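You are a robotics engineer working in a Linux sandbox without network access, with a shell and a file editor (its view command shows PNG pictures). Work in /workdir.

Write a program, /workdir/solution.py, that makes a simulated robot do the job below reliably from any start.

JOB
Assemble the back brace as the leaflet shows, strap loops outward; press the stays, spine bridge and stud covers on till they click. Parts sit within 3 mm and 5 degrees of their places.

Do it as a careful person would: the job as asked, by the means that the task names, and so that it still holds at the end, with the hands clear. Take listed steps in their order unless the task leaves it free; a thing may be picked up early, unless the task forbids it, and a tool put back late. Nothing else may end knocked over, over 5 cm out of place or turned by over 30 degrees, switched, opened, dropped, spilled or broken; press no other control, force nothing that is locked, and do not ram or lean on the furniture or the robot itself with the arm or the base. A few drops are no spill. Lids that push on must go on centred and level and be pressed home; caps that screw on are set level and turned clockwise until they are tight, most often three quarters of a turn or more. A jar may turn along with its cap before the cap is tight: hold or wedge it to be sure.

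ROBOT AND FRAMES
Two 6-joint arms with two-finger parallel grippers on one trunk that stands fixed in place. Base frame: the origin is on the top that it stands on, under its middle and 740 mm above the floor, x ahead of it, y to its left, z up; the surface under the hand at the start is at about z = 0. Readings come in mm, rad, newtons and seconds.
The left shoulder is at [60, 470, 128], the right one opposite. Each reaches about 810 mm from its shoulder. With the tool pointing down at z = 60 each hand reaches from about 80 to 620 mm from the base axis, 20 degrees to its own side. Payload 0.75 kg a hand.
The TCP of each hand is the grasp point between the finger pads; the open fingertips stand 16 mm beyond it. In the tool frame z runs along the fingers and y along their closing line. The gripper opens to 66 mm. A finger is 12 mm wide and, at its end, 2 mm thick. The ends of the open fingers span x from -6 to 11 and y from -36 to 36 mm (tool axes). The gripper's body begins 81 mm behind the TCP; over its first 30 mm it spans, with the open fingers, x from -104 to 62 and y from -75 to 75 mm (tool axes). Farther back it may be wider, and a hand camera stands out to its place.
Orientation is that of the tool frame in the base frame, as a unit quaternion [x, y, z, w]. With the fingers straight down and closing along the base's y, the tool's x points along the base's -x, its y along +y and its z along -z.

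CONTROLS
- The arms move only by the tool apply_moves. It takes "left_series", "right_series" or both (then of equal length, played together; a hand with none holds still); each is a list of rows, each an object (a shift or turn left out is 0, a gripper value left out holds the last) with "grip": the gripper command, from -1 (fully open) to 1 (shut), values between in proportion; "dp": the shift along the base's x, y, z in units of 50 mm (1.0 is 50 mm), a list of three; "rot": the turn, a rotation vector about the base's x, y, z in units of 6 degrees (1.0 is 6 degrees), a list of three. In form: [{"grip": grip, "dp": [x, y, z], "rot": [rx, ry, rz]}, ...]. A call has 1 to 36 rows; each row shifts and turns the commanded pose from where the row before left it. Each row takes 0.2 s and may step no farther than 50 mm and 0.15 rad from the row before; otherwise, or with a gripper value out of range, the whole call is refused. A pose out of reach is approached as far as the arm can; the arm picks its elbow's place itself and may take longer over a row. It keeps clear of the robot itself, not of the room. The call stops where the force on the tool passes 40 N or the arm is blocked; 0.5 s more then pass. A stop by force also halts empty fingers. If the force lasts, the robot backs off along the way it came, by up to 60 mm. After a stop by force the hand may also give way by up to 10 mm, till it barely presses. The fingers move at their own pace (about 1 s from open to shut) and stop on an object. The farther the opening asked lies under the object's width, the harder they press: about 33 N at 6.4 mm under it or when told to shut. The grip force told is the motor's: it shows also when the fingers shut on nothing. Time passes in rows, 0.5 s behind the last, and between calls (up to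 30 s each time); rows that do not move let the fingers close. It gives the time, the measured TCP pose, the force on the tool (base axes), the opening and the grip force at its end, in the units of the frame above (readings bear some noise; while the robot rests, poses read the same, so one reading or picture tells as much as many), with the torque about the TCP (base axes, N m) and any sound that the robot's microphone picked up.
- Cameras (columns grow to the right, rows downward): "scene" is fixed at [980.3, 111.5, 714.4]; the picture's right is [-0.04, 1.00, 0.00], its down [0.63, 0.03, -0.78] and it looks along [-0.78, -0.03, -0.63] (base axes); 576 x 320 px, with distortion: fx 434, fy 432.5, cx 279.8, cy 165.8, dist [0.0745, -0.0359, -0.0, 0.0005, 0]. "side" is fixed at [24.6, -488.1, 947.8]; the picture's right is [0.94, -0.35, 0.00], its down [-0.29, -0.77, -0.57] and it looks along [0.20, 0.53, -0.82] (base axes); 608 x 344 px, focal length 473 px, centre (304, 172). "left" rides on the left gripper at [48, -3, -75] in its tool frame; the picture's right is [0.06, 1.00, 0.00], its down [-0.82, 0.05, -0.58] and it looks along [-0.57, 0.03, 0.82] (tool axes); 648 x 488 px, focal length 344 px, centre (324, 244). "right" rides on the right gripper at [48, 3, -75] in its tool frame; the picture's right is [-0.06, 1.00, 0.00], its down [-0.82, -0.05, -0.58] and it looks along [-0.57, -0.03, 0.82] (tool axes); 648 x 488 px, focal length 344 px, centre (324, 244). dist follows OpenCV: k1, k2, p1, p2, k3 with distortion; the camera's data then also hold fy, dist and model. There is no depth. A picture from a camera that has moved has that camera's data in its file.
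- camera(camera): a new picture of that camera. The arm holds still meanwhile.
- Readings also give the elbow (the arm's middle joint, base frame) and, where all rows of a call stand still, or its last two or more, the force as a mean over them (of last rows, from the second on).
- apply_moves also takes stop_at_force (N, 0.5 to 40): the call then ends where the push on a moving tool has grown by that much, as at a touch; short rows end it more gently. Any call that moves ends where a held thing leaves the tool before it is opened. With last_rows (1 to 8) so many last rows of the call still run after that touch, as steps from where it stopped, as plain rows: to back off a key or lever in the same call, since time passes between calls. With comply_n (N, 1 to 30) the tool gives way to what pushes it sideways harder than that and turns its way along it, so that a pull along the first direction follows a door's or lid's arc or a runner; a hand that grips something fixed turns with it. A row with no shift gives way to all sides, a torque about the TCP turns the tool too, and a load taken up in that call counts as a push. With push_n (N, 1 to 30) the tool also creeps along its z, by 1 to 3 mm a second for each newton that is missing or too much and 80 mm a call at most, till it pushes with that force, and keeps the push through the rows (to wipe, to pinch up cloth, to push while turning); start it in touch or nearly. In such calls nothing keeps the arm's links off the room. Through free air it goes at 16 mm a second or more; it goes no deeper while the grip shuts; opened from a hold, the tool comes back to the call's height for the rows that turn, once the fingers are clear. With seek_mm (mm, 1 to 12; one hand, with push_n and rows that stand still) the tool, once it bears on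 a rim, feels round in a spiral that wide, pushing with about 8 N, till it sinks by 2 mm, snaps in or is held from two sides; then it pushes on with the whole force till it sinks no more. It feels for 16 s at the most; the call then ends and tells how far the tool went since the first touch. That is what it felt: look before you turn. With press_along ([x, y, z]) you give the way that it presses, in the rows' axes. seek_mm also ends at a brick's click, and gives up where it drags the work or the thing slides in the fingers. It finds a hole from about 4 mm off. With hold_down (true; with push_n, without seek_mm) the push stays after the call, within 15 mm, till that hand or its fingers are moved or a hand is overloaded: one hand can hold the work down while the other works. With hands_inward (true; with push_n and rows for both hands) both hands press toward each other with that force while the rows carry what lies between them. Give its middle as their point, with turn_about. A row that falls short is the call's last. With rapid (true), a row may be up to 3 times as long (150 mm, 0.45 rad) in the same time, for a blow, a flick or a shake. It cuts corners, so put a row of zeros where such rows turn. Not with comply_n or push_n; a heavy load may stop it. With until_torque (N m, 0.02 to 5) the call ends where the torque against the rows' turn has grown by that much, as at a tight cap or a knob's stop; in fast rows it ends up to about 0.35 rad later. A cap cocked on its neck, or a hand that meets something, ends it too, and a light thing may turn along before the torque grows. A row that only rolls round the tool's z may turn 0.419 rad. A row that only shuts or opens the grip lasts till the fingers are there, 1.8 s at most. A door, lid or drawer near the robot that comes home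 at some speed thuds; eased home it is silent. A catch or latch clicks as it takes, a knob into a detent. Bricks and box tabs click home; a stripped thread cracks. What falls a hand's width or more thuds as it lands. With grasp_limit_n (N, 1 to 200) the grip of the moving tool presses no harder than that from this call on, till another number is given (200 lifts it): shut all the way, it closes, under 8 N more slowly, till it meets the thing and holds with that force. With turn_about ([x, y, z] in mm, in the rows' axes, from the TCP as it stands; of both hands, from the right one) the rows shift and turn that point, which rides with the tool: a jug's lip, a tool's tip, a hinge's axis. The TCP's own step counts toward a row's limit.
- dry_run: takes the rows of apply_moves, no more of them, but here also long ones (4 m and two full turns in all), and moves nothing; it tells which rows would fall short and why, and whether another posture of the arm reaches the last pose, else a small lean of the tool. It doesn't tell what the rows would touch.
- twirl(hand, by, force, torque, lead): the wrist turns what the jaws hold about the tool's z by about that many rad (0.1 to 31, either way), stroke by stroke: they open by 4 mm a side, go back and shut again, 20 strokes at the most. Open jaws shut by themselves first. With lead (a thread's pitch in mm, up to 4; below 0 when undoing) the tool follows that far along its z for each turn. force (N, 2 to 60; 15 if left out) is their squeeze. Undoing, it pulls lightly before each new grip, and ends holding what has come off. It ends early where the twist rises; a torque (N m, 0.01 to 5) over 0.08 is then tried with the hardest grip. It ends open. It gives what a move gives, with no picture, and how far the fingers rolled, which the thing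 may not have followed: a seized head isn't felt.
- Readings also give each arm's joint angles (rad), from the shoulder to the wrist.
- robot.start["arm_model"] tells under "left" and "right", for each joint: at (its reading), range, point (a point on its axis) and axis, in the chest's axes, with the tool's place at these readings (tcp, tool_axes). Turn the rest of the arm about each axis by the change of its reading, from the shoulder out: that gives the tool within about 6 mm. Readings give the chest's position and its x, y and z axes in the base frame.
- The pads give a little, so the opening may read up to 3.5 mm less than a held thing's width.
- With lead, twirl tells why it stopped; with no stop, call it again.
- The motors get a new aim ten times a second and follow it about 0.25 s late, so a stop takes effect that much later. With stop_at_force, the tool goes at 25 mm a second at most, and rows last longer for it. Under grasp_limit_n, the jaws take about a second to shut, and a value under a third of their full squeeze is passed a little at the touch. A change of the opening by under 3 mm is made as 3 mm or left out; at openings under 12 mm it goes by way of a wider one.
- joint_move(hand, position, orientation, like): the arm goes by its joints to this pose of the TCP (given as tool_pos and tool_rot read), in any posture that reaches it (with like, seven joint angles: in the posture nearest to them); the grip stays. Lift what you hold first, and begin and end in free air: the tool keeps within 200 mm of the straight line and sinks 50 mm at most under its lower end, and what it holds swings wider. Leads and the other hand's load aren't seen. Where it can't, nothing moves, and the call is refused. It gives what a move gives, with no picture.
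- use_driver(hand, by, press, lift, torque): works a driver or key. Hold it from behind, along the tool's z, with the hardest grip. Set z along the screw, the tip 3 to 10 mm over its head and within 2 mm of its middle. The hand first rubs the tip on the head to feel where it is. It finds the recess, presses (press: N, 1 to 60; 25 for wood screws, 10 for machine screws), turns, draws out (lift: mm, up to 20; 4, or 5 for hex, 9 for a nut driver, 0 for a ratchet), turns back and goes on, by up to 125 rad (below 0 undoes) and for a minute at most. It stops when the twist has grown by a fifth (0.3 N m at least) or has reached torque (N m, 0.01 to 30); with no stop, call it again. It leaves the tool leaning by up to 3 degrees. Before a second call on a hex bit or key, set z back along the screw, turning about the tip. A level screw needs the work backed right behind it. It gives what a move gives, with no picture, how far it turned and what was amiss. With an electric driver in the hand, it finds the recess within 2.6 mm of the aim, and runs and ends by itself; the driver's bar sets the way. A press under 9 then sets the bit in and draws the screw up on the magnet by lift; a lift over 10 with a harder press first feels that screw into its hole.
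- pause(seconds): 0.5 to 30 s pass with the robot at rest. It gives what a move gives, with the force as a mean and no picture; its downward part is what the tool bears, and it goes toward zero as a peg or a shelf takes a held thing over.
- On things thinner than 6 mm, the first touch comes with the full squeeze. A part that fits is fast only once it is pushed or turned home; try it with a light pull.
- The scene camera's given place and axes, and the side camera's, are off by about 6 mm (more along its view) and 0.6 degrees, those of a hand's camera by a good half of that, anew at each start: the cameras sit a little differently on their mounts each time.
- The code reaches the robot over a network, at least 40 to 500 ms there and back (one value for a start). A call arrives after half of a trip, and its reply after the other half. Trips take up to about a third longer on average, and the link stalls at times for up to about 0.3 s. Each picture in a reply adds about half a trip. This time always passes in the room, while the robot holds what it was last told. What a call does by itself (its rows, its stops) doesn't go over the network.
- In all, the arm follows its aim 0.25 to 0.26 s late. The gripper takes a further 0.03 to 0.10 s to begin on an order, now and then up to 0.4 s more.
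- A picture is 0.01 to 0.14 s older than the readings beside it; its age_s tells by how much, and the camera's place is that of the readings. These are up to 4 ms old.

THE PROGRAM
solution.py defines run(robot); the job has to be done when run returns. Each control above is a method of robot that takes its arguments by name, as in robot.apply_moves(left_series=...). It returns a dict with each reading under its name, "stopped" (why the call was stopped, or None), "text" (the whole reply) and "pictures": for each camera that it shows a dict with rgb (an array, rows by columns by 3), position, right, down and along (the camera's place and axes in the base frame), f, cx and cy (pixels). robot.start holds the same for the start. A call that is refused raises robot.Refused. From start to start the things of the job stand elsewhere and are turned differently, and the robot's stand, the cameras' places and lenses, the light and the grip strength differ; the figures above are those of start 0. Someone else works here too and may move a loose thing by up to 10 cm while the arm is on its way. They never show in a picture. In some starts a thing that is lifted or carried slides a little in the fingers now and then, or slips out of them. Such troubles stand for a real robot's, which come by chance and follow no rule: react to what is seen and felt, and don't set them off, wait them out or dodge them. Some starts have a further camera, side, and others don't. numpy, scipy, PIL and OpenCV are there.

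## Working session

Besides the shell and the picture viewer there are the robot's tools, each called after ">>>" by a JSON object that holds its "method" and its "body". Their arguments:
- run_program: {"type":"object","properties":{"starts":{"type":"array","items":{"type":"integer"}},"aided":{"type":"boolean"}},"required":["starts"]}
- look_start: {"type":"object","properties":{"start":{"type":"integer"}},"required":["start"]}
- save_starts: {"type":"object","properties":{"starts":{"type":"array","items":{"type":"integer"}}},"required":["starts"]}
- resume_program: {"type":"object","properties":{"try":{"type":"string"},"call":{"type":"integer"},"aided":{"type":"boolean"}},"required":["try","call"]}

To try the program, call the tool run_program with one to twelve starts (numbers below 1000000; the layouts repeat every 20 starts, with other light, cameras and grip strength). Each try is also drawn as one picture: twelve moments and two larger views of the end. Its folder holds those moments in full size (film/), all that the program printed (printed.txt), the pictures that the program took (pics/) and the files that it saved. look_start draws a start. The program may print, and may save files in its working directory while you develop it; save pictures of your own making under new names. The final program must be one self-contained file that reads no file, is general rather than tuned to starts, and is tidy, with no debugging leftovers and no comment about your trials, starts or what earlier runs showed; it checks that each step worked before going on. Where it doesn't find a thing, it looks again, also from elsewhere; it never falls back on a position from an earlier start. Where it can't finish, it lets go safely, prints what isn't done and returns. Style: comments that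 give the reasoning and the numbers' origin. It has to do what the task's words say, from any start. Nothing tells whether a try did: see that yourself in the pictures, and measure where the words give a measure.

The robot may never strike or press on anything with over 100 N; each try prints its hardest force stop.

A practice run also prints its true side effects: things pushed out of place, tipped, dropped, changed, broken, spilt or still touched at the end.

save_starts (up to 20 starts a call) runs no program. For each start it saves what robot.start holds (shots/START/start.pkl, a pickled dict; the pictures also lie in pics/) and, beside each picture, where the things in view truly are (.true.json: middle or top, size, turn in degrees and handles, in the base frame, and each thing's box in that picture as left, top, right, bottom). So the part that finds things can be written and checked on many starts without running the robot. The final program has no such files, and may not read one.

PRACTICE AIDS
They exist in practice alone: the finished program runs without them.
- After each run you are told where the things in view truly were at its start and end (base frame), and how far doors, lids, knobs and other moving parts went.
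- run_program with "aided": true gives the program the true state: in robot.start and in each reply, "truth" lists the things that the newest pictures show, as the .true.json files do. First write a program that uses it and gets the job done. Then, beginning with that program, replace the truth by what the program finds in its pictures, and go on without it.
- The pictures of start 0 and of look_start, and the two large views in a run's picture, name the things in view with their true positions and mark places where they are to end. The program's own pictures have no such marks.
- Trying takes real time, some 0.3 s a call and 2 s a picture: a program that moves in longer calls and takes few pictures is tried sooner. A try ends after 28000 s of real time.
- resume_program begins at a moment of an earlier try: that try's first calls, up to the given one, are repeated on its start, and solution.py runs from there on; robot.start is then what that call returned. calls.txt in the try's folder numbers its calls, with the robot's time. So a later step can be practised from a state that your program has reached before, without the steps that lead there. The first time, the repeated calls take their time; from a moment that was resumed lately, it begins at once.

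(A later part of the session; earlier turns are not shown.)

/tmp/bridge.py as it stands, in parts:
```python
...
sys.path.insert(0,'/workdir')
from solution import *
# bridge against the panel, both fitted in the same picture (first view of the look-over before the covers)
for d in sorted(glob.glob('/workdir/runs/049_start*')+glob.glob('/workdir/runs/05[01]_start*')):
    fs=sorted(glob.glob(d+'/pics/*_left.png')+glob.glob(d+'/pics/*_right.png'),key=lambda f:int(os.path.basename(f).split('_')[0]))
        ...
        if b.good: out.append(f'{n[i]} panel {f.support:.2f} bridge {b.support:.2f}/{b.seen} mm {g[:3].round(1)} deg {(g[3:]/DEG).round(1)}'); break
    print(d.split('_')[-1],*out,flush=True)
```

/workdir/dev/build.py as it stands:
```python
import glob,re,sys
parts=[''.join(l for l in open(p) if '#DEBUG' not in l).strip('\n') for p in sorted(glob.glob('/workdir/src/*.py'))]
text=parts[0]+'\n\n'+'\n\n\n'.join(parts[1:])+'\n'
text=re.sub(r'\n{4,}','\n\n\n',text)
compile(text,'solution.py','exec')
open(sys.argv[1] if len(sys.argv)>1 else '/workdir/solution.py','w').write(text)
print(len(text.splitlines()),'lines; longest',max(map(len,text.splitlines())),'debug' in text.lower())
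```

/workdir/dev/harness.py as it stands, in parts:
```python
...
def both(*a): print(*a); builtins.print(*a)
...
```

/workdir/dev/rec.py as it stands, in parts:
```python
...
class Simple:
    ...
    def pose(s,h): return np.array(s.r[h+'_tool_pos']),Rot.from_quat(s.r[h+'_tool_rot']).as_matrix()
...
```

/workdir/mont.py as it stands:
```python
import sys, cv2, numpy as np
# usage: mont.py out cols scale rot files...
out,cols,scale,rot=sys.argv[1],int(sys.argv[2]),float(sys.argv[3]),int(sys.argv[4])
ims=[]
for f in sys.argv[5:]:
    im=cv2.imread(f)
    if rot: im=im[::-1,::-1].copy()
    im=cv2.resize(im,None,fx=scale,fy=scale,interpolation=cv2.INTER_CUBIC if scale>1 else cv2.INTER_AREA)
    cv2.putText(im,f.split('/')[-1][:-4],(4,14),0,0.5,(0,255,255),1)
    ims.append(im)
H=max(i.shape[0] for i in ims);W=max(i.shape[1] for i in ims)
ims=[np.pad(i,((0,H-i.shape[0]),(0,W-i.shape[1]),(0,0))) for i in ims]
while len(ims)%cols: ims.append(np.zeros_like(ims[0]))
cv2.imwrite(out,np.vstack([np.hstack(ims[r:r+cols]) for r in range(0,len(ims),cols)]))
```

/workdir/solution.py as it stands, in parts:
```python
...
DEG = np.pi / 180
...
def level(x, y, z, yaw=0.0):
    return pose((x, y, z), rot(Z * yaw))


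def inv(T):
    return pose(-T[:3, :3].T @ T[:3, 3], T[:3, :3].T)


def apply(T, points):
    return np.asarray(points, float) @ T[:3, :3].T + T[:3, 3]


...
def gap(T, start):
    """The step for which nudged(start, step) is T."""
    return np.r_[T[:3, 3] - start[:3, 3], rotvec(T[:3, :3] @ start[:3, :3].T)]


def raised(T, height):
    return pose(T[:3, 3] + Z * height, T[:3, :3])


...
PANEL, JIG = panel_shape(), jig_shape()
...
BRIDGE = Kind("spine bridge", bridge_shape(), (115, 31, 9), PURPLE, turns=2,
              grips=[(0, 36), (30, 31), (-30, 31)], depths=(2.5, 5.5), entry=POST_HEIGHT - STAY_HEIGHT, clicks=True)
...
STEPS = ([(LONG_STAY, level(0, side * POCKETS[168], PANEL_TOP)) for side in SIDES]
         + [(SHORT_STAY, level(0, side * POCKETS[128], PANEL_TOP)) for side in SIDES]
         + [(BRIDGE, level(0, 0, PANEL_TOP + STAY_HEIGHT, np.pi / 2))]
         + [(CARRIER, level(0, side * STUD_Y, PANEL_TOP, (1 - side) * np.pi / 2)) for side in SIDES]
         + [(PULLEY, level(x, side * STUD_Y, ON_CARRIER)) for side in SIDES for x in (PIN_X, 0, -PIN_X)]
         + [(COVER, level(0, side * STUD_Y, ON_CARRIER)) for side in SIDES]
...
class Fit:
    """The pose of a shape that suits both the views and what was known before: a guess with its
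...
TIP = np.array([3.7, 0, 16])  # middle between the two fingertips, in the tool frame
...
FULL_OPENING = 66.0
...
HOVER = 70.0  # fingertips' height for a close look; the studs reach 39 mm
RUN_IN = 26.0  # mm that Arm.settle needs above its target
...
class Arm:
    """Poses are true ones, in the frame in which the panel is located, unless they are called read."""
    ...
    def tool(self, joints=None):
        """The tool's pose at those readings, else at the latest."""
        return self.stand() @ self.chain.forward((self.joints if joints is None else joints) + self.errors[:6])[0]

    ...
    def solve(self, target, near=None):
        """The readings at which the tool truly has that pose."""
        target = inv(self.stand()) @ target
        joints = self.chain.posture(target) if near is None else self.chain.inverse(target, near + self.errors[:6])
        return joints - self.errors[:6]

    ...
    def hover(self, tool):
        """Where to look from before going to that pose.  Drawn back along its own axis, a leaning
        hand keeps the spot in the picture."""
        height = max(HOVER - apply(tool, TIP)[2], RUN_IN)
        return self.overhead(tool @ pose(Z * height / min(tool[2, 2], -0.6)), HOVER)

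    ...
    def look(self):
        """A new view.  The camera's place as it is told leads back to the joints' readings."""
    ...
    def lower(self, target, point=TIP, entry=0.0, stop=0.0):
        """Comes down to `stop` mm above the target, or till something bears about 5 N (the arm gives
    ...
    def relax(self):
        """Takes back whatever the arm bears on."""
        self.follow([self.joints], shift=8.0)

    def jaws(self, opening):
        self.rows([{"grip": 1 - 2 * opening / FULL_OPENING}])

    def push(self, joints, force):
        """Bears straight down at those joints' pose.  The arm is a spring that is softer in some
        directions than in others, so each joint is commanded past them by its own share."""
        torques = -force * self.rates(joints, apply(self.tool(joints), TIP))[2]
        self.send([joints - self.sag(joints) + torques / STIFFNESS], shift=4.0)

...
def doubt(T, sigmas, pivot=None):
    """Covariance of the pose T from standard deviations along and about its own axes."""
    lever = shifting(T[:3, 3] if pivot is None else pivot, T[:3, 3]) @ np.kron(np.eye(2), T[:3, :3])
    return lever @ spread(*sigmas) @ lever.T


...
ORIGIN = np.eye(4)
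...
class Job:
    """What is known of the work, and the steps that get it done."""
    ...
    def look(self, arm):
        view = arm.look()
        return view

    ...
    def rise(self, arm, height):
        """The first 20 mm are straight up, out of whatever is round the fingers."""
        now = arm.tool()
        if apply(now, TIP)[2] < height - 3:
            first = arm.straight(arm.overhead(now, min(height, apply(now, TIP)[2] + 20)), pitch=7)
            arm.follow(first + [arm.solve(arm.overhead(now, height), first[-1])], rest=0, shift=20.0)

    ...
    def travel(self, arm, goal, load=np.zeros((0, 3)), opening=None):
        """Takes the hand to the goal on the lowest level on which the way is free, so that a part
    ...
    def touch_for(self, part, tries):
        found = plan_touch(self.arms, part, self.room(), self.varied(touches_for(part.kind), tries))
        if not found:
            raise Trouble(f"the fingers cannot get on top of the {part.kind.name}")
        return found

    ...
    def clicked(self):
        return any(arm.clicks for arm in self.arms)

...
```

```bash
cd /workdir && (timeout 560 python /tmp/bridge2.py runs/049_start111 5 330 > /tmp/a.txt & timeout 560 python /tmp/bridge2.py runs/050_start115 -45 380 > /tmp/b.txt; wait); cat /tmp/a.txt; echo; cat /tmp/b.txt; P=runs/049_start111/pics; python mont.py /tmp/m.png 3 1 1 $P/349_left.png $P/407_left.png $P/690_left.png
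```

```text
349 panel 0.91/262 bridge 0.93/170 mm [0.1 0.  1.7] deg [ 0.1  0.5 -0.9]
449 panel 0.90/207 bridge 0.90/62 mm [-0.1 -0.   0.2] deg [ 0.4 -0.9 -2.7]
525 panel 0.70/112 bridge 0.97/115 mm [ 3.5  1.8 -2. ] deg [ 1.2  0.4 -1.2]
571 panel 0.85/150 bridge 0.90/122 mm [-0.3  0.1  0.3] deg [ 0.3 -0.8 -2.5]
577 panel 0.79/122 bridge 0.93/100 mm [-0.2  3.5  1.9] deg [ 2.1 -1.2 -0.5]
590 panel 0.91/74 bridge 0.93/124 mm [-0.2 -0.8  1.6] deg [ 0.9  0.2 -2.6]
608 panel 0.90/178 bridge 0.92/97 mm [-0.4 -0.5  0.7] deg [-0.3  0.6 -3. ]
612 panel 0.91/114 bridge 0.94/63 mm [0.4 3.7 1.6] deg [ 1.9 -1.5 -1.2]
625 panel 0.74/70 bridge 0.80/48 mm [ 5.6 -2.4 -0.1] deg [ 1.1 -0.  -0.2]
642 panel 0.91/218 bridge 0.91/39 mm [ 0.7  3.  -1.2] deg [ 3.  -0.1 -1.5]
659 panel 0.96/163 bridge 0.95/19 mm [0.1 0.1 0.1] deg [ 0.3 -0.  -3. ]
675 panel 0.90/285 bridge 0.95/94 mm [-0.2 -0.3  0.4] deg [-0.2  0.2 -3.2]
678 panel 0.86/221 bridge 0.81/79 mm [ 0.3  0.4 -0.4] deg [ 0.7  1.  -3. ]
680 panel 0.89/171 bridge 0.83/69 mm [ 0.   0.2 -0.2] deg [ 0.5  0.2 -3.1]
682 panel 0.86/150 bridge 0.86/61 mm [-0.2 -0.  -0.2] deg [-0.1  0.1 -3.3]
684 panel 0.86/113 bridge 0.86/51 mm [-0.2  1.3  0.2] deg [-0.2 -0.1 -3. ]
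686 panel 0.88/98 bridge 0.94/47 mm [-0.2  1.3  0.2] deg [-0.3  0.1 -2.8]
690 panel 0.83/228 bridge 0.80/78 mm [ 0.3 -0.5 -0.3] deg [-0.8  0.7 -2.9]
692 panel 0.91/194 bridge 0.92/77 mm [ 0.2 -0.6 -0.2] deg [-0.2  0.4 -2.9]
694 panel 0.71/138 bridge 0.92/71 mm [ 1.2 -5.2  0.5] deg [ 1.4  0.6 -3.4]
696 panel 0.79/97 bridge 0.88/50 mm [ 0.9  1.9 -0.5] deg [-0.4  0.5 -3.3]
709 panel 0.85/220 bridge 0.86/79 mm [ 0.3  0.4 -0.3] deg [ 0.6  0.2 -3. ]
711 panel 0.90/181 bridge 0.83/68 mm [ 0.1  0.3 -0.2] deg [ 0.1  0.3 -2.9]
713 panel 0.75/120 bridge 0.95/60 mm [0.6 4.1 0.3] deg [-2.7  0.3 -3. ]
715 panel 0.86/115 bridge 0.86/51 mm [-0.2  1.5  0.2] deg [-0.3 -0.3 -3. ]
717 panel 0.93/103 bridge 0.92/46 mm [-0.2  0.9  0.1] deg [-0.5 -0.2 -3.1]
720 panel 0.89/244 bridge 0.91/88 mm [ 0.8 -4.  -0.8] deg [ 2.2  1.1 -2.9]
723 panel 0.87/173 bridge 0.94/79 mm [ 0.4 -3.7 -0.1] deg [ 2.5  0.2 -2.7]
725 panel 0.73/132 bridge 0.95/69 mm [ 0.4 -1.8 -0. ] deg [ 0.3  0.3 -3. ]
727 panel 0.79/95 bridge 0.95/56 mm [ 0.8  0.3 -0.2] deg [ 0.8  0.2 -3.5]
802 panel 0.87/142 bridge 0.94/78 mm [ 0.3 -0.7 -0.9] deg [-1.5 -1.  -3.6]
844 panel 0.81/114 bridge 0.85/86 mm [ 0.7  1.2 -1.3] deg [ 1.9 -1.  -2.1]
862 panel 0.87/81 bridge 0.94/117 mm [-0.3 -0.1  0.3] deg [-0.2  1.2 -2.8]
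901 panel 0.93/95 bridge 0.68/23 mm [-0.6 -1.9  0.3] deg [ 0.3 -0.3 -2. ]
970 panel 0.84/129 bridge 0.87/108 mm [-0.  -1.1  0.6] deg [-0.2  0.3 -2.7]
989 panel 0.87/132 bridge 0.93/66 mm [-0.4 -0.9  0.3] deg [-0.6  0.5 -2.7]
1016 panel 0.72/135 bridge 0.93/80 mm [ 0.4 -0.6  0.5] deg [ 0.1 -0.6 -2.9]

508 panel 0.97/219 bridge 0.98/142 mm [-0.  -0.2  2.1] deg [-0.2 -0.2  0.9]
575 panel 0.97/153 bridge 0.86/24 mm [ 1.6 -0.8 -0. ] deg [ 0.2 -0.   2.5]
645 panel 0.88/152 bridge 0.87/65 mm [ 0.  -0.6 -0.1] deg [-0.6 -0.8  1.8]
650 panel 0.89/173 bridge 0.95/63 mm [0.6 0.1 0. ] deg [-0.1  0.5  1.8]
681 panel 0.90/154 bridge 0.96/82 mm [ 0.1 -0.8 -0.3] deg [-0.3  0.2  2.1]
688 panel 0.83/158 bridge 0.98/91 mm [0.1 0.5 0.3] deg [ 0.1 -0.9  1.8]
758 panel 0.84/103 bridge 0.90/92 mm [-0.6  0.3  0.7] deg [ 0.4 -0.4  2.6]
762 panel 0.82/183 bridge 0.96/101 mm [-0.3 -0.2  0.5] deg [ 0.1 -0.9  2.1]
775 panel 0.77/65 bridge 0.91/90 mm [-2.2  1.7  1.6] deg [-1.3 -0.3  1.4]
794 panel 0.88/177 bridge 0.79/70 mm [-0.   0.4 -0.7] deg [-0.4 -1.7  1.6]
798 panel 0.82/174 bridge 0.96/117 mm [-0.2  0.1  0.7] deg [ 0.4 -0.6  2.2]
811 panel 0.93/111 bridge 0.79/19 mm [-0.2 -0.1 -0. ] deg [-0.1 -0.   2. ]
830 panel 0.94/234 bridge 0.98/62 mm [-0.2 -0.1  0.5] deg [ 0.2 -0.3  2. ]
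834 panel 0.83/100 bridge 0.92/58 mm [-0.9  0.3  0. ] deg [ 0.4 -0.6  2.1]
846 panel 0.88/149 bridge 0.94/29 mm [ 0.2 -0.   0.1] deg [ 0.2 -0.4  1.7]
864 panel 0.89/269 bridge 0.96/104 mm [-0.3 -0.2  0.5] deg [-0.1  0.1  1.8]
867 panel 0.83/180 bridge 0.76/91 mm [-0.   0.1  0.1] deg [0.2 0.8 1.8]
869 panel 0.87/199 bridge 0.84/81 mm [ 0.2  0.5 -0.2] deg [0.7 1.6 1.9]
871 panel 0.88/190 bridge 0.83/62 mm [ 0.3  0.3 -0.2] deg [0.  0.5 1.8]
873 panel 0.82/126 bridge 0.86/55 mm [ 0.3  1.  -0. ] deg [0.1 0.6 1.7]
875 panel 0.84/97 bridge 0.91/50 mm [ 1.3 -2.6 -0.6] deg [0.7 0.5 2.5]
878 panel 0.85/179 bridge 0.88/72 mm [ 1.  -1.  -0.5] deg [-0.5  2.4  0.6]
880 panel 0.76/136 bridge 0.91/74 mm [ 0.3 -2.2 -0.4] deg [0.9 1.5 2.4]
882 panel 0.77/131 bridge 0.99/67 mm [-0.  -2.4  0. ] deg [0.7 0.7 2.1]
884 panel 0.78/92 bridge 0.94/49 mm [ 1.6  1.5 -0.4] deg [-0.3  0.1  1.1]
886 panel 0.79/81 bridge 0.91/42 mm [ 1.6  1.1 -0.3] deg [-0.9  0.5  0.6]
963 panel 0.68/104 bridge 0.74/73 mm [-0.1  0.4 -0.9] deg [-0.6 -0.4  1.8]
981 panel 0.78/93 bridge 0.87/110 mm [-0.1 -0.5  0.2] deg [-0.3  1.5  2.5]
1001 panel 0.95/141 bridge 0.94/102 mm [-0.2 -0.4  0.4] deg [-0.2  1.2  2.3]
1027 panel 0.76/83 bridge 0.80/84 mm [ 1.3  0.1 -0.1] deg [0.1 0.3 3.1]
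1080 panel 0.88/130 bridge 0.80/63 mm [ 0.3 -1.1  0.3] deg [-0.2 -0.4  1.5]
1122 panel 0.90/79 bridge 0.91/78 mm [-1.2  2.  -2.1] deg [1.  2.8 1.2]
1139 panel 0.91/154 bridge 0.84/68 mm [-1.1  1.9 -2. ] deg [1.  1.9 1.3]
1197 panel 0.79/63 bridge 0.71/37 mm [-0.3 -2.9 -0.4] deg [-0.7  0.7  1. ]
1215 panel 0.71/140 bridge 0.92/120 mm [-0.5 -0.   0.4] deg [-0.  -0.4  1.9]
```

View /tmp/m.png

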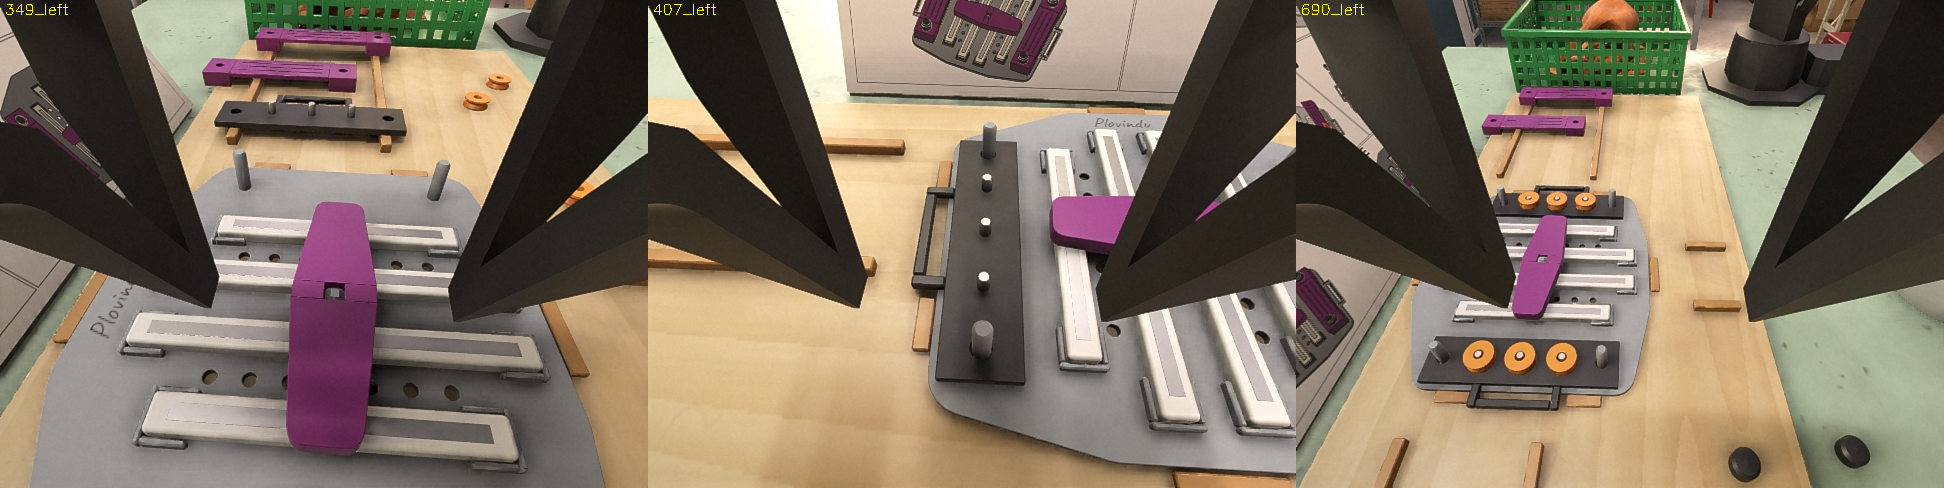

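```bash
cd /workdir && grep -n "def touches_for" -B32 -A32 src/i_plan.py; grep -n "def plan_touch" -A28 src/i_plan.py; sed -n '/    def press(/,/^    def [a-oq-z]/p;/    def push(/,/^    def /p' src/f_arm.py; ls runs | tr '\n' ' '
```

```text
4-# ----------------------------------------------------------------------------------------------
5-
6-PITCHES = np.array([0, 10, -10, 18, -18, 26, 34]) * DEG  # a lean lengthens the reach
7-TABLE_BACK = -340.0  # nothing is laid down behind this line, a hand's width from the table's edge
8-RELEASE = 7.0  # mm by which the jaws open beyond a part
9-
10-
11-class Grip:
12-    """A way for the fingers to be at a kind of part; tool is the tool's pose in the part's frame."""
13-
14-    def __init__(self, spot, opening, yaw, pitch, cost):
15-        axes = leaning(yaw, pitch)
16-        # A leaning fingertip reaches lowest with one corner of its 10 mm wide end.
17-        self.toe = TIP - 5 * np.sign(axes[2, 0].round(2)) * X
18-        self.tool = pose(spot + Z * (axes @ (TIP - self.toe))[2] - axes @ TIP, axes)
19-        self.opening, self.width = opening, opening - RELEASE
20-        self.drop = max(2 - spot[2], 0)  # it is let go this much early, to keep the tips 2 mm off the ground
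21-        self.cost = cost + (pitch / (20 * DEG)) ** 2 + (spot[0] / 50) ** 2
22-        self.label = (round(spot[0]), float(spot[2]), round(yaw / DEG), round(pitch / DEG))  #DEBUG
23-
24-
25-def grips_for(kind):
26-    """Ways to hold it between the fingers.  For a tumbled part those at the turning leans come last."""
27-    holds = [(x, width, 0) for x, width in kind.grips] + [(0, kind.size[0], np.pi / 2)] * (kind.axis is X)
28-    grips = [Grip(np.array([x, 0, depth]), width + RELEASE, yaw + flip, pitch, 2 * kind.depths.index(depth))
29-             for (x, width, yaw), depth, flip, pitch in itertools.product(holds, kind.depths, kind.flips, PITCHES)]
30-    if kind.turned:
31-        x, width = kind.grips[-1]
32-        grips += [Grip(np.array([x, 0, kind.depths[0]]), width + RELEASE, *lean, 0) for lean in TURNING]
33-    return grips
34-
35-
36:def touches_for(kind):
37-    """Ways to have the fingertips 1 mm over its top: apart where it is wide enough, which steadies
38-    it and leaves room for post or pin, and with their lowest corners on its middle."""
39-    touches = []
40-    for quarter, pitch in itertools.product(range({0: 1, 1: 4, 2: 2}[kind.turns]), PITCHES):
41-        opening = 22 if kind.size[1 - quarter % 2] > 30 else 0
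42-        touch = Grip(Z * (kind.size[2] + 1), opening, quarter * np.pi / 2, pitch, 0)
43-        touch.tool[:2, 3] -= apply(touch.tool, touch.toe)[:2]
44-        touches.append(touch)
45-    return touches
46-
47-
48-def ways(arm, poses, grips, room, entry=None):
49-    """For each grip with which the arm can take a part at one of the poses, or with an entry given
50-    put it there: a cost, the best of the poses, and the room that the fingers have."""
51-    found = {}
52-    for grip in grips:
53-        hand, options = hand_at(grip.opening), []
54-        for T in poses:
55-            tool = T @ grip.tool if entry is None else raised(T @ grip.tool, grip.drop)
56-            stretch = max(arm.stretch(tool), arm.stretch(raised(tool, (entry or 0) + RUN_IN)))
57-            margin = room.margin(apply(tool, hand)) if stretch < WRIST_REACH else 0
58-            if margin:
59-                # A stretched arm steers badly, and the wrist is in mid-range with the camera on its inner side.
60-                out = unit((tool[:3, 3] - arm.shoulder())[:2])
61-                cost = (max(stretch - 530, 0) / 25) ** 2 + 9 / margin + 0.3 * (tool[:2, 0] @ out)
62-                options.append((cost, T, margin))
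63-        for option in sorted(options, key=lambda option: option[0]):
64-            tool = option[1] @ grip.tool
65-            if arm.reaches(tool) and arm.reaches(arm.hover(tool) if entry is None else raised(tool, entry + RUN_IN)):
66-                found[grip] = option
67-                break
68-    return found
152:def plan_touch(arms, part, room, touches, shift=(0, 0, 0)):
153-    """The arm, touch and tool pose with which to bear on the part's top, there and after the shift."""
154-    options = []
155-    for arm in arms:
156-        for touch, (cost, alike, _) in ways(arm, part.kind.alike(part.pose), touches, room).items():
157-            end = pose(shift) @ alike @ touch.tool
158-            if arm.reaches(end) and room.margin(apply(end, hand_at(touch.opening))):
159-                options.append((cost + touch.cost, arm, touch, alike))
160-    return min(options, key=lambda option: option[0])[1:] if options else None
161-
162-
163-def plan_drag(arms, part, room):
164-    """For a part that lies too close to something to be gripped: the shortest shift over free ground
165-    that gives the fingers room, and the touch that drags it there."""
166-    kind = part.kind
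167-    below = apply(part.pose, underside(kind))
168-    grips = [grip for grip in grips_for(kind) if grip.cost < 2]
169-    angles = yaw_of(part.pose) + np.arange(0, 360, 30) * DEG
170-    for wanted, distance, angle in itertools.product(room.MARGINS[:0:-1], (30, 45, 60, 90, 120), angles):
171-        shift = rot(Z * angle) @ X * distance
172-        way = below + unit(shift) * np.arange(8, distance + 12, 4)[:, None, None]
173-        if (room.heights[cells(way)] < way[..., 2] + 3.5).all():  # a fitted height is good to 2 mm
174-            found = [ways(arm, kind.alike(pose(shift) @ part.pose), grips, room) for arm in arms]
175-            if any(option[2] >= wanted for options in found for option in options.values()):
176-                if touch := plan_touch(arms, part, room, touches_for(kind), shift):
177-                    return touch, shift
178-    return None
    def push(self, joints, force):
        """Bears straight down at those joints' pose.  The arm is a spring that is softer in some
        directions than in others, so each joint is commanded past them by its own share."""
        torques = -force * self.rates(joints, apply(self.tool(joints), TIP))[2]
        self.send([joints - self.sag(joints) + torques / STIFFNESS], shift=4.0)

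    def press(self, forces):
    def press(self, forces):
        """Bears down with these forces in turn till something clicks.  A push that is not straight
        does not get the work home, and a stretched arm is so stiff along its length that a millimetre
        makes 8 N; so wherever the fingertips stray, the next push aims back.  From 30 N on it also
        rocks a little, which frees both the work and the joints' friction."""
        start = aim = self.tool()
        joints, short = self.joints, 0.0
        rock = unit(np.cross(self.rates(joints, start[:3, 3])[:3, 0], Z))
        for force in forces:
            if self.clicks:
                break
            rock = -rock
            joints = self.solve(pose(rock * (force >= 30)) @ aim, joints)
            self.push(joints, force + short)
            short = np.clip(short + 0.6 * (force - self.force[2]), -8, 8)
            aim = pose(0.7 * self.miss(start, TIP) * [1, 1, 0]) @ aim
            self.debug_trace(np.r_[self.force.round(), self.miss(start, TIP)])  #DEBUG

002_start1 003_start0 004_start0 004_start6 005_start0 006_start0 007_start0 008_start0 009_start0 010_start0 011_start0 012_start3 013_start0 014_start0 015_start0 015_start12 015_start13 015_start6 016_start0 017_start0 018_start0 019_start0 020_start0 021_start0 022_start0 023_start1 023_start10 023_start3 023_start5 024_start1 024_start11 024_start14 024_start17 024_start3 024_start5 025_start14 026_start14 027_start1 027_start11 027_start3 028_start3 029_start11 029_start2 029_start4 029_start5 030_start6 030_start7 030_start8 030_start9 031_start12 031_start13 031_start15 031_start16 032_start13 033_start12 034_start17 034_start18 034_start19 034_start7 035_start19 036_start17 037_start29 037_start32 037_start33 037_start35 038_start43 038_start52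 038_start53 038_start56 039_start43 039_start52 039_start53 039_start56 040_start43 041_start101 041_start103 041_start104 041_start106 041_start110 042_start104 044_start100 044_start102 044_start105 044_start107 044_start108 044_start109 044_start124 046_start109 047_start107 047_start108 048_start109 049_start111 049_start112 049_start113 049_start114 049_start127 049_start129 050_start115 050_start116 050_start117 050_start118 050_start119 050_start120 051_start121 051_start122 051_start123 051_start125 051_start126 051_start128 051_start130 051_start144 
```

```bash
cd /workdir; grep -h -E "^4 spine" -A14 runs/0[34]*/log.txt | grep -E "spine|seated|touch|pushed" | cut -c1-170 | head -90
```

```text
4 spine bridge [-155.   -0.   17.] ('right', (0, 2.5, 0, 10), 3.3, True)
   seated #51 161 1.0 1.0 [ 0.2 -0.2  1.5 -0.   0.2  0.1] z 22.5
   touch right (0, 10.0, 0, 10) 1.0 @415 z 31.9 F [ 2.  2. 11.] w 21.7    [[-0.1,-0.0,-4.8],[-0.5,-0.3,-2.6],[-0.6,-0.4,-1.1],[-0.5,-0.4,-1.1],[-0.5,-0.5,-1.0],[-0.5,-0.5
   pushed @419 z 30.8 F [-2.  1. 20.] w 21.4 [-0.   0.5 -0. ]  snap [[2.0,4.0,11.0,-0.0,0.2,-0.1],[3.0,5.0,15.0,0.1,0.8,-0.1],[1.0,4.0,19.0,0.4,0.8,0.2],[-2.0,1.0,20.0,0.
4 spine bridge [-155.    0.   16.] ('left', (0, 2.5, 0, 10), 3.3, True)
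   seated #88 164 0.99 1.0 [ 0.2  0.7  2.1 -0.1  0.3  0.4] z 23.1
   touch left (0, 10.0, 0, 10) 1.2 @423 z 32.1 F [ 0. -2. 10.] w 22.4    [[0.6,0.2,-3.5],[-0.0,0.7,-1.6],[-0.0,1.0,-1.3],[-0.2,0.9,-1.2],[-0.1,1.0,-1.2]]
   pushed @427 z 31.1 F [-0. -5. 24.] w 22.0 [ 0.6  0.  -0.3]  snap [[1.0,-4.0,12.0,0.1,-0.3,-0.0],[2.0,-3.0,13.0,0.3,-0.8,-0.1],[-2.0,-1.0,18.0,0.5,-0.9,-0.0],[-0.0,-5.0
4 spine bridge [-155.    0.   16.] ('right', (0, 2.5, 0, 10), 3.3, True)
   seated #115 152 1.0 1.0 [-0.2 -0.1  1.8  0.   0.2 -0.1] z 22.8
   touch right (0, 10.0, 0, 10) 0.8 @806 z 31.7 F [-0. -1. 12.] w 22.3    [[0.6,0.5,-1.3],[0.6,0.4,-1.1],[0.5,0.3,-0.9],[0.4,0.2,-0.8],[0.3,0.2,-0.8]]
   pushed @811 z 30.4 F [-1.  1. 27.] w 22.3 [0.9 1.5 0.3]  snap [[0.0,1.0,10.0,0.1,0.6,-0.0],[-1.0,2.0,14.0,0.2,0.6,0.2],[-1.0,2.0,18.0,0.3,0.7,0.3],[0.0,3.0,21.0,0.8,1.
4 spine bridge [-155.    0.   17.] ('right', (0, 2.5, 0, 10), 3.3, True)
4 spine bridge [-36.  -0.  21.] ('right', (0, 2.5, 0, 10), 3.6, True)
   seated #52 151 1.0 1.0 [-0.4 -0.4  1.7 -0.1  0.3 -0.2] z 22.7
   touch right (0, 10.0, 90, 10) 1.0 @408 z 31.8 F [-4. -6.  5.] w 21.3    [[1.2,1.5,-3.9],[1.2,1.3,-1.3],[0.9,0.9,-1.2],[0.8,0.4,-0.9],[-0.4,-0.8,-1.0]]
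   pushed @411 z 30.8 F [ 4.  0. 18.] w 21.3 [ 0.2 -0.4 -0.1]  snap [[1.0,-0.0,9.0,0.6,0.2,0.2],[3.0,2.0,16.0,0.8,0.3,0.2],[4.0,0.0,18.0,0.6,0.6,1.0]]
4 spine bridge [-155.    0.   16.] ('left', (-30, 2.5, 0, 10), 3.8, True)
4 spine bridge [-40.  -8.  21.] ('right', (-30, 2.5, 0, 18), 4.4, True)
   seated #49 183 1.0 1.0 [-0.3 -0.5  1.4 -0.1  0.1  0.3] z 22.4
   touch left (0, 10.0, 90, 18) 1.1 @364 z 32.7 F [ 2. -4.  8.] w 21.5    [[1.0,-2.1,-3.1],[0.1,-0.2,-1.8],[-0.9,2.1,-1.6],[-0.9,2.1,-1.4],[-1.0,2.2,-1.1]]
   pushed @367 z 31.6 F [ 6.  1. 18.] w 21.2 [-0.7  1.4 -0.3]  snap [[3.0,1.0,12.0,0.3,-0.7,0.1],[3.0,2.0,15.0,0.4,-1.0,0.1],[6.0,1.0,18.0,0.2,-1.1,1.1]]
4 spine bridge [-155.   -0.   16.] ('left', (0, 2.5, 0, 10), 3.3, True)
4 spine bridge [-44.  -6.  21.] ('left', (30, 2.5, 0, 10), 4.2, True)
   seated #49 124 1.0 1.0 [-0.1  0.   2.2 -0.   0.5  0.2] z 23.2
   touch left (0, 10.0, 0, 10) 1.5 @360 z 32.4 F [-1.  1. 10.] w 22.3    [[0.4,-0.7,-3.4],[0.2,-0.5,-1.6],[-0.1,-0.2,-1.5],[-0.6,0.5,-1.6],[-0.7,0.6,-1.5]]
   pushed @365 z 30.7 F [-3. -1. 26.] w 22.3 [-0.  -0.1  0. ]  snap [[-0.0,-2.0,10.0,0.4,-0.7,0.1],[1.0,-2.0,14.0,0.6,-0.8,0.5],[-0.0,-1.0,19.0,0.6,-0.9,0.7],[-2.0,-0.0,2
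4 spine bridge [-155.   -0.   16.] ('left', (-30, 2.5, 0, 10), 3.7, True)
4 spine bridge [-112.   -4.   12.] ('left', (30, 5.5, 0, 26), 7.4, True)
   seated #49 104 1.0 1.0 [ 0.3  0.4  1.1 -0.1 -0.   0.1] z 22.1
   touch left (0, 10.0, 90, 18) 1.5 @357 z 33.1 F [ 0. -2.  8.] w 22.2    [[-0.2,-0.3,-6.1],[-0.3,0.1,-4.9],[-0.4,-0.3,-2.1],[-0.5,0.3,-1.7],[-0.9,0.7,-1.6],[-1.0,0.8,-1.
   pushed @361 z 31.8 F [ 4.  3. 22.] w 21.4 [-0.1 -0.2 -0.6]  snap [[3.0,1.0,12.0,0.6,-0.5,0.2],[4.0,-3.0,17.0,0.7,-0.6,0.2],[4.0,2.0,18.0,1.0,-0.9,0.8],[4.0,3.0,22.0,0.
4 spine bridge^ [-155.   -0.   16.] ('left', (-40, 2.5, 0, 50), 10.1, True)
flip the spine bridge is not between the fingers
4 spine bridge [-156.  -25.   16.] ('left', (0, 2.5, 0, 10), 3.3, True)
   seated #13 157 1.0 1.0 [-0.6 -0.1  1.8  0.1  0.2 -0.1] z 22.8
   touch left (0, 10.0, 0, 10) 1.1 @371 z 31.9 F [-1.  1. 13.] w 22.6    [[-0.4,0.4,-4.6],[0.2,-0.2,-2.8],[0.1,-0.0,-1.4],[-0.2,0.4,-1.3],[-0.3,0.4,-1.2],[-0.4,0.5,-1.1]]
   pushed @376 z 30.6 F [-2. -1. 25.] w 22.3 [ 0.7 -0.8  0.1]  snap [[0.0,-1.0,11.0,0.2,-0.4,-0.1],[-0.0,-2.0,14.0,0.5,-0.7,0.0],[-2.0,-0.0,18.0,0.6,-0.8,0.1],[-2.0,-1.0,
4 spine bridge [-155.   -0.   16.] ('left', (0, 2.5, 0, 10), 3.3, True)
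4 spine bridge [-18.  -3.  25.] ('left', (30, 2.5, 0, 10), 4.7, True)
   seated #123 126 1.0 1.0 [-0.4  0.4  1.8 -0.2  0.5 -1.8] z 22.8
   touch left (0, 10.0, 90, 10) 1.5 @750 z 32.4 F [ 1. -1. 11.] w 22.1    [[0.4,-0.0,-2.3],[0.3,1.1,-1.6],[0.2,1.2,-1.4],[0.2,1.2,-1.4],[0.1,1.3,-1.5]]
   pushed @754 z 31.6 F [ 2.  3. 22.] w 21.4 [ 0.6 -0.  -0.8]  snap [[1.0,1.0,10.0,0.4,-0.6,-0.1],[4.0,-1.0,15.0,0.4,-0.9,-0.1],[1.0,2.0,18.0,0.6,-1.2,-0.1],[2.0,3.0,22.0
4 spine bridge [-155.   -0.   16.] ('left', (-30, 2.5, 0, 10), 3.7, True)
   seated #38 187 0.98 0.95 [-0.2 -0.3  1.6  0.   0.1  0. ] z 22.6
   touch left (0, 10.0, 0, 18) 1.4 @320 z 33.0 F [-2.  4.  8.] w 22.0    [[0.4,-0.5,-2.2],[-0.6,-0.1,-1.5],[-0.7,0.2,-1.4],[-0.7,0.3,-1.5],[-0.7,0.4,-1.4]]
   seated #49 150 1.0 1.0 [ 0.5  0.7  0.9  0.1 -0.2 -0.1] z 22.5
   touch left (0, 10.0, 0, 18) 1.2 @365 z 32.8 F [ 3. -3.  9.] w 22.4    [[-0.9,0.2,-4.1],[-1.2,0.5,-3.3],[-1.3,0.5,-1.6],[-1.5,1.0,-1.4],[-1.6,1.1,-1.3],[-1.5,1.2,-1.2]]
4 spine bridge [-155.   -0.   17.] ('left', (0, 2.5, 0, 10), 3.3, True)
   seated #38 161 1.0 1.0 [-0.1  0.5  1.9 -0.   0.3  0.4] z 22.9
   touch left (0, 10.0, 0, 10) 0.9 @312 z 31.9 F [-0.  0. 12.] w 22.7    [[-0.5,-0.5,-2.8],[-0.5,-0.3,-2.0],[-0.6,-0.3,-1.0],[-0.7,-0.1,-1.0],[-0.7,-0.0,-0.9]]
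   pushed @316 z 30.8 F [-2. -3. 24.] w 22.3 [ 0.3 -1.1 -0. ]  snap [[-0.0,-2.0,8.0,0.3,-0.8,-0.0],[2.0,-4.0,16.0,0.8,-0.8,-0.4],[-2.0,-0.0,18.0,0.9,-1.0,-0.3],[-2.0,-3.0
4 spine bridge [-155.   -0.   16.] ('right', (0, 2.5, 0, 10), 3.3, True)
   seated #63 156 1.0 1.0 [ 0.7 -0.   1.5  0.2  0.3 -0.5] z 22.5
   touch right (0, 10.0, 0, 10) 0.8 @449 z 31.7 F [-0. -0.  9.] w 22.0    [[0.5,-0.5,-4.4],[0.7,-0.3,-3.2],[0.2,-0.2,-1.1],[-0.2,-0.7,-0.8],[-0.6,-1.0,-0.9],[-0.6,-1.1,-0
   pushed @452 z 30.5 F [-1.  0. 18.] w 22.0 [ 0.2 -0.5  0.3]  snap [[-1.0,1.0,10.0,0.2,0.7,-0.0],[-1.0,2.0,12.0,0.7,1.0,0.2],[-1.0,0.0,18.0,0.9,0.7,1.2]]
```

```bash
cd /workdir && sed -e "s#sorted(glob.glob('/workdir/runs/049_start\*')+glob.glob('/workdir/runs/05\[01\]_start\*'))#sys.argv[1:]#" /tmp/bridge.py > dev/bridge.py; sed -i "s/print(d.split('_')\[-1\]/print(d.split('\/')[-1]/; s/^from solution import \*/from solution import *\ncv2.setNumThreads(1)/" dev/bridge.py; (timeout 570 python dev/bridge.py runs/030_* runs/031_* runs/034_* runs/037_* > /tmp/a.txt 2>&1 & timeout 570 python dev/bridge.py runs/038_* runs/039_* runs/041_* runs/044_* > /tmp/b.txt 2>&1; wait); cat /tmp/a.txt /tmp/b.txt
```

```text
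030_start6
030_start7
030_start8
030_start9
031_start12
031_start13
031_start15
031_start16
034_start17
034_start18
034_start19
034_start7
037_start29
037_start32
037_start33
037_start35
038_start43
038_start52
038_start53
038_start56
039_start43
039_start52
039_start53
039_start56
041_start101 682 panel 0.84 bridge 0.95/101 mm [0.1 0.  0.2] deg [0.  0.  0.2]
041_start103 661 panel 0.82 bridge 0.80/64 mm [ 0.   0.7 -0.1] deg [ 0.5 -0.   0.1]
041_start104
041_start106 667 panel 0.92 bridge 0.91/96 mm [0.  0.2 0.1] deg [0.3 0.6 1.2]
041_start110 650 panel 0.92 bridge 0.93/90 mm [ 0.  -0.   0.2] deg [ 0.1  0.6 -0.5]
044_start100 676 panel 0.98 bridge 0.92/102 mm [ 0.3  0.5 -0.2] deg [-0.1  0.1 -0.8]
044_start102 662 panel 0.95 bridge 0.93/88 mm [0.  0.1 0.2] deg [ 0.3  0.  -0.7]
044_start105 641 panel 0.78 bridge 0.80/66 mm [ 0.   1.1 -0.3] deg [ 0.6  1.7 -0.2]
044_start107 608 panel 0.97 bridge 0.83/81 mm [ 0.6  1.3 -0.2] deg [ 0.4  0.3 -3.2]
044_start108 727 panel 0.98 bridge 0.93/94 mm [-0.  -0.   0.2] deg [-0.3  0.3 -1.5]
044_start109 895 panel 0.84 bridge 0.92/93 mm [0.  0.2 0.1] deg [0.4 0.6 1.2]
044_start124 703 panel 0.98 bridge 0.98/100 mm [-0.3 -0.3  0.6] deg [-0.2  0.1  1.1]
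```

```bash
cd /workdir && ls runs/0[34]*/ck_*_s4.pkl; cat dev/stub.sh; sed -n '/^def checkpoint/,/^def [a-qs-z]/p;/^def restore/,/^def /p' dev/exp.py | head -60; grep -n "^BEVEL" -B2 -A1 src/*.py; grep -n "    def " src/f_arm.py; head -12 dev/exp.py
```

```text
runs/030_start6/ck_0368_s4.pkl
runs/030_start8/ck_0378_s4.pkl
runs/030_start9/ck_0760_s4.pkl
runs/034_start17/ck_0305_s4.pkl
runs/034_start18/ck_0276_s4.pkl
runs/034_start19/ck_0275_s4.pkl
runs/034_start7/ck_0269_s4.pkl
runs/035_start19/ck_0275_s4.pkl
runs/038_start52/ck_0665_s4.pkl
runs/047_start107/ck_0272_s4.pkl
runs/047_start108/ck_0266_s4.pkl
runs/048_start109/ck_0403_s4.pkl
#!/bin/bash
# usage: stub.sh [drive arguments]
printf "import sys; sys.path.insert(0,'/workdir/dev')\nfrom harness import *\ndef run(robot): drive(robot,$1)\n" > /workdir/solution.py
src/c_parts.py-6-
src/c_parts.py-7-BOARD_TOP, RAIL_TOP, PANEL_TOP = 9.0, 17.0, 13.0
src/c_parts.py:8:BEVEL = 0.45  # by so much the edges that are seen lie inside the faces that touch
src/c_parts.py-9-BOARD = rectangle(-195, 125, -392, 392)
46:    def __init__(self, model, chest):
55:    def forward(self, joints):
64:    def inverse(self, target, joints):
75:    def stretch(self, target):
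79:    def posture(self, target):
90:    def within(self, joints, margin):
93:    def reaches(self, target):
114:    def __init__(self, robot, hand):
131:    def call(self, control, **arguments):
142:    def note(self, reply):
150:    def stand(self):
155:    def tool(self, joints=None):
159:    def rates(self, joints, about):
165:    def solve(self, target, near=None):
171:    def reaches(self, target):
174:    def stretch(self, target):
177:    def shoulder(self):
180:    def overhead(self, T, height):
190:    def hover(self, tool):
198:    def find_mount(self, picture):
208:    def camera(self, joints):
216:    def look(self):
226:    def sight(self, view, guess=None):
238:    def learn(self, view, fit, camera):
259:    def sag(self, joints):
263:    def start_afresh(self):
267:    def take_aim(self):
280:    def rows(self, rows):
283:    def send(self, commands, opening=None, rest=1, shift=ROW_SHIFT):
310:    def follow(self, path, **options):
322:    def straight(self, target, pitch=20.0):
331:    def slide(self, target, **options):
334:    def miss(self, target, point):
338:    def sink(self, depth, target=None, point=TIP, gain=0.5):
362:    def settle(self, target, point=TIP, steps=4):
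374:    def lower(self, target, point=TIP, entry=0.0, stop=0.0):
389:    def relax(self):
393:    def jaws(self, opening):
396:    def push(self, joints, force):
402:    def press(self, forces):
from core import *
from rec import Rec,checkpoint,restore
import models
np.set_printoptions(precision=2,suppress=True,linewidth=200)
KEPT=[]
def keep(v): return dict(rgb=v.rgb,hand=v.arm.hand,joints=v.joints,opening=v.opening,f=v.f,cx=v.centre[0]+.5,cy=v.centre[1]+.5,camera=v.arm.camera(v.joints)[0],free=np.packbits(v.free),tool=v.arm.tool(v.joints))
def look(a,**extra):
    v=a.look(); KEPT.append(dict(keep(v),**extra)); pickle.dump(dict(views=KEPT),open('views.pkl','wb')); return v
def go(a,T,**k):
    q=a.solve(T)
    if q is None: print('unreachable',a.hand,T[:3,3],a.stretch(T)); q=a.solve(T,a.joints)
    return a.follow([q],**k)
```

```bash
cd /workdir && cat > dev/play.py <<'E'
from harness import *
real=Job.press_home
def gauge(self,arm,part,tool,label):
    self.travel(arm,arm.hover(tool),opening=FULL_OPENING)
    view=self.look(arm); T=STEPS[4][1]; others=[(k.shape,P) for k,P in STEPS[:4]]
    v=copy.copy(view)
    for s in((2,2,2,.7,.7,.7),(1,1,1,.5,.5,.5)):
        f=Fit([v],PANEL,ORIGIN,doubt(ORIGIN,s),others+[(BRIDGE.shape,T)]); v.camera=inv(f.pose)@v.camera
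    b=Fit([v],BRIDGE.shape,T,doubt(T,(2,2,1.5,2,2,5)),others); g=gap(b.pose,T)
    both(label,'panel %.2f bridge %.2f'%(f.support,b.support),g[:3].round(1),(g[3:]/DEG).round(1),'clicks',self.clicked())
def press_home(self,part,tries):
    arm,touch,alike=self.touch_for(part,tries); target=raised(alike@touch.tool,-1)
    gauge(self,arm,part,target,'as placed')
    for turn in (12,-16,16):
        self.travel(arm,raised(target,RUN_IN+6),opening=touch.opening); arm.jaws(touch.opening)
        arm.lower(target,touch.toe,3,-3); start,q=arm.tool(),arm.joints; toe=apply(start,touch.toe)
        for a in np.linspace(0,turn,7):
            q=arm.solve(pose(toe)@level(0,0,0,a*DEG)@pose(-toe)@start,q); arm.push(q,6)
        both('tool turned',round(gap(arm.tool(),start)[5]/DEG,1))
        arm.relax(); self.rise(arm,HOVER); gauge(self,arm,part,target,f'after {turn}')
    real(self,part,tries); gauge(self,arm,part,target,'pressed')
Job.press_home=press_home
E
printf "import sys; sys.path.insert(0,'/workdir/dev')\nfrom play import *\ndef run(robot): drive(robot,resume=('047_start108',4),until=5)\n" > solution.py; cat dev/core.py | head; cat dev/rec.py | head -40
```

```text
import json
import glob,os
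for _f in [os.path.basename(p)[:-3] for p in sorted(glob.glob('/workdir/src/*.py'))]: exec(compile(open(f'/workdir/src/{_f}.py').read(),f'/workdir/src/{_f}.py','exec'))
def loadview(path):
    j=json.load(open(path[:-4]+'.json')); j['rgb']=cv2.imread(path)[:,:,::-1].copy()
    U,_,V=np.linalg.svd(np.array([j['right'],j['down'],j['along']]).T)
    v=View(j,pose(j['position'],U@V)); v.path=path; return v
def draw(view,fits,s=2):
    im=cv2.resize(view.rgb[:,:,::-1],None,fx=s,fy=s,interpolation=cv2.INTER_CUBIC)
    im[~cv2.resize(view.free.astype(np.uint8),None,fx=s,fy=s,interpolation=cv2.INTER_NEAREST).astype(bool),0]+=40
import pickle, numpy as np
from scipy.spatial.transform import Rotation as Rot
class Rec:
    """records every call (without pixels) to log.pkl"""
    def __init__(s,robot):
        s._r=robot; s.start=robot.start; s.Refused=robot.Refused; s._f=open('log.pkl','wb'); s.n=0
        s._put('start',{},robot.start)
    def _put(s,name,kw,r):
        r=dict(r); r['pictures']={c:{k:v for k,v in p.items() if k!='rgb'} for c,p in r.get('pictures',{}).items()}
        pickle.dump((name,kw,r),s._f); s._f.flush()
    def __getattr__(s,name):
        f=getattr(s._r,name)
        def call(**kw):
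            s.n+=1
            r=f(**kw); s._put(name,kw,r); return r
        return call
def load(d):
    out=[]; f=open(d+'/log.pkl','rb')
    while True:
        try: out.append(pickle.load(f))
        except (EOFError,pickle.UnpicklingError): return out
DOWN=np.array([[-1.,0,0],[0,1,0],[0,0,-1]])
def ori(yaw=0,pitch=0,roll=0):
    return Rot.from_euler('ZYX',[yaw,-pitch,roll],degrees=True).as_matrix()@DOWN
class Simple:
    def __init__(s,robot):
        s.robot=Rec(robot); s.r=robot.start
        s.cmd={h:s.pose(h) for h in('left','right')}; s.yaw={'left':[0,0,0],'right':[0,0,0]}
    def pose(s,h): return np.array(s.r[h+'_tool_pos']),Rot.from_quat(s.r[h+'_tool_rot']).as_matrix()
    def go(s,h,p,ypr=None,grip=None,step=30,**kw):
        p0,R0=s.cmd[h]; y0=np.array(s.yaw[h],float); y1=y0 if ypr is None else np.array(ypr,float)
        d=np.array(p)-p0
        n=int(max(1,np.ceil(np.linalg.norm(d)/step),np.ceil(np.linalg.norm(y1-y0)/7)))
        rows=[]
        for i in range(n):
            R=ori(*(y0+(y1-y0)*(i+1)/n)); w=Rot.from_matrix(R@R0.T).as_rotvec(); R0=R
            rows.append({'dp':list(d/n/50),'rot':list(w/np.radians(6))})
            if grip is not None: rows[-1]['grip']=grip
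        s.r=s.robot.apply_moves(**{h+'_series':rows},**kw); s.cmd[h]=(np.array(p,float),R0); s.yaw[h]=y1
        if s.r['stopped']: print('STOP',s.r['stopped'])
```

>>> {"method": "resume_program", "body": {"try": "047_start108", "call": 266, "aided": true}}

```text
start 108: the program ran to its end; ended at 821 s after 161 calls; force stops 0; side effects: none; picture: runs/052_start108/film.png
truly, at the start (base frame, mm): pulley carrier middle [405.0, -128.0, 24.0], turned -90.0 degrees; lace pulley middle [221.0, -227.0, 13.0], turned 121.0 degrees; lace pulley middle [150.0, -22.0, 4.0], turned 154.0 degrees; lace pulley middle [166.0, 21.0, 4.0], turned -87.0 degrees; pulley cover middle [358.0, -212.0, 16.0], turned -70.0 degrees; pulley carrier middle [405.0, 222.0, 24.0], turned -90.0 degrees; lace pulley middle [117.0, 91.0, 4.0], turned 178.0 degrees; lace pulley middle [230.0, -98.0, 13.0], turned 38.0 degrees; lace pulley middle [189.0, -181.0, 13.0], turned -23.0 degrees; pulley cover middle [481.0, -249.0, 21.0], turned 11.0 degrees; short stay middle [405.0, 376.0, 21.0], turned -90.0 degrees; long stay middle [405.0, 420.0, 21.0], turned -90.0 degrees; long stay middle [405.0, 332.0, 21.0], turned -90.0 degrees; short stay middle [405.0, 288.0, 21.0], turned -90.0 degrees; stud cover middle [188.0, 281.0, 15.0], turned -122.0 degrees; stud cover middle [273.0, 435.0, 15.0], turned 86.0 degrees
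truly, at the end (base frame, mm): pulley carrier middle [405.0, -128.0, 24.0], turned -90.0 degrees; lace pulley middle [221.0, -227.0, 13.0], turned 121.0 degrees; lace pulley middle [150.0, -22.0, 4.0], turned 154.0 degrees; lace pulley middle [166.0, 21.0, 4.0], turned -87.0 degrees; pulley cover middle [358.0, -212.0, 16.0], turned -70.0 degrees; pulley carrier middle [405.0, 222.0, 24.0], turned -90.0 degrees; lace pulley middle [117.0, 91.0, 4.0], turned 178.0 degrees; lace pulley middle [230.0, -98.0, 13.0], turned 38.0 degrees; lace pulley middle [189.0, -181.0, 13.0], turned -23.0 degrees; pulley cover middle [481.0, -249.0, 21.0], turned 11.0 degrees; short stay middle [381.0, 102.0, 17.0], turned -90.0 degrees; long stay middle [381.0, 70.0, 17.0], turned -90.0 degrees; long stay middle [381.0, 38.0, 17.0], turned -90.0 degrees; short stay middle [381.0, 6.0, 17.0], turned -90.0 degrees; stud cover middle [188.0, 281.0, 15.0], turned -122.0 degrees; stud cover middle [273.0, 435.0, 15.0], turned 86.0 degrees
as placed panel 0.90 bridge 1.00 [0.1 0.1 1.9] [0.3 0.3 0. ] clicks False
tool turned 11.4
after 12 panel 0.88 bridge 1.00 [-0.3 -0.1  1.8] [0.3 0.5 2.1] clicks False
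tool turned -16.4
after -16 panel 0.92 bridge 1.00 [-0.3  0.4  2. ] [ 0.3 -0.1 -0.8] clicks False
tool turned 15.5
after 16 panel 0.89 bridge 1.00 [-0.1  0.1  1.9] [0.3 0.3 1.7] clicks False
pressed panel 0.89 bridge 1.00 [-0.1  0.3  0.9] [ 0.4 -0.   0.3] clicks True
Not fitted: pulley carrier (step 6), pulley carrier (step 7), pulley (
done 5 cpu 4 MB 170
```

```bash
cd /workdir && python dev/build.py && cmp solution.py dev/solution_v4.py && echo restored
```

```text
2307 lines; longest 120 False
restored
```

```bash
cd /workdir && cat > dev/play2.py <<'E'
from play import *
def press(self,forces):
    start,q=self.tool(),self.joints; toe=apply(start,TIP)
    for i,f in enumerate([8,10,12,12,14,16,18,20,22,24,27,30,32,34,35]):
        if self.clicks: break
        q=self.solve(pose(toe)@level(0,0,0,-min(2+i*1.5,14)*DEG)@pose(-toe)@start,q); self.push(q,f)
    both('tool turned',round(gap(self.tool(),start)[5]/DEG,1),'at',f)
Arm.press=press
def press_home(self,part,tries):
    arm,touch,alike=self.touch_for(part,tries); target=raised(alike@touch.tool,-1)
    try: real(self,part,tries)
    finally: gauge(self,arm,part,target,'pressed')
Job.press_home=press_home
E
printf "import sys; sys.path.insert(0,'/workdir/dev')\nfrom play2 import *\ndef run(robot): drive(robot,resume=('047_start108',4),until=5)\n" > solution.py
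```

```text
(no output)
```

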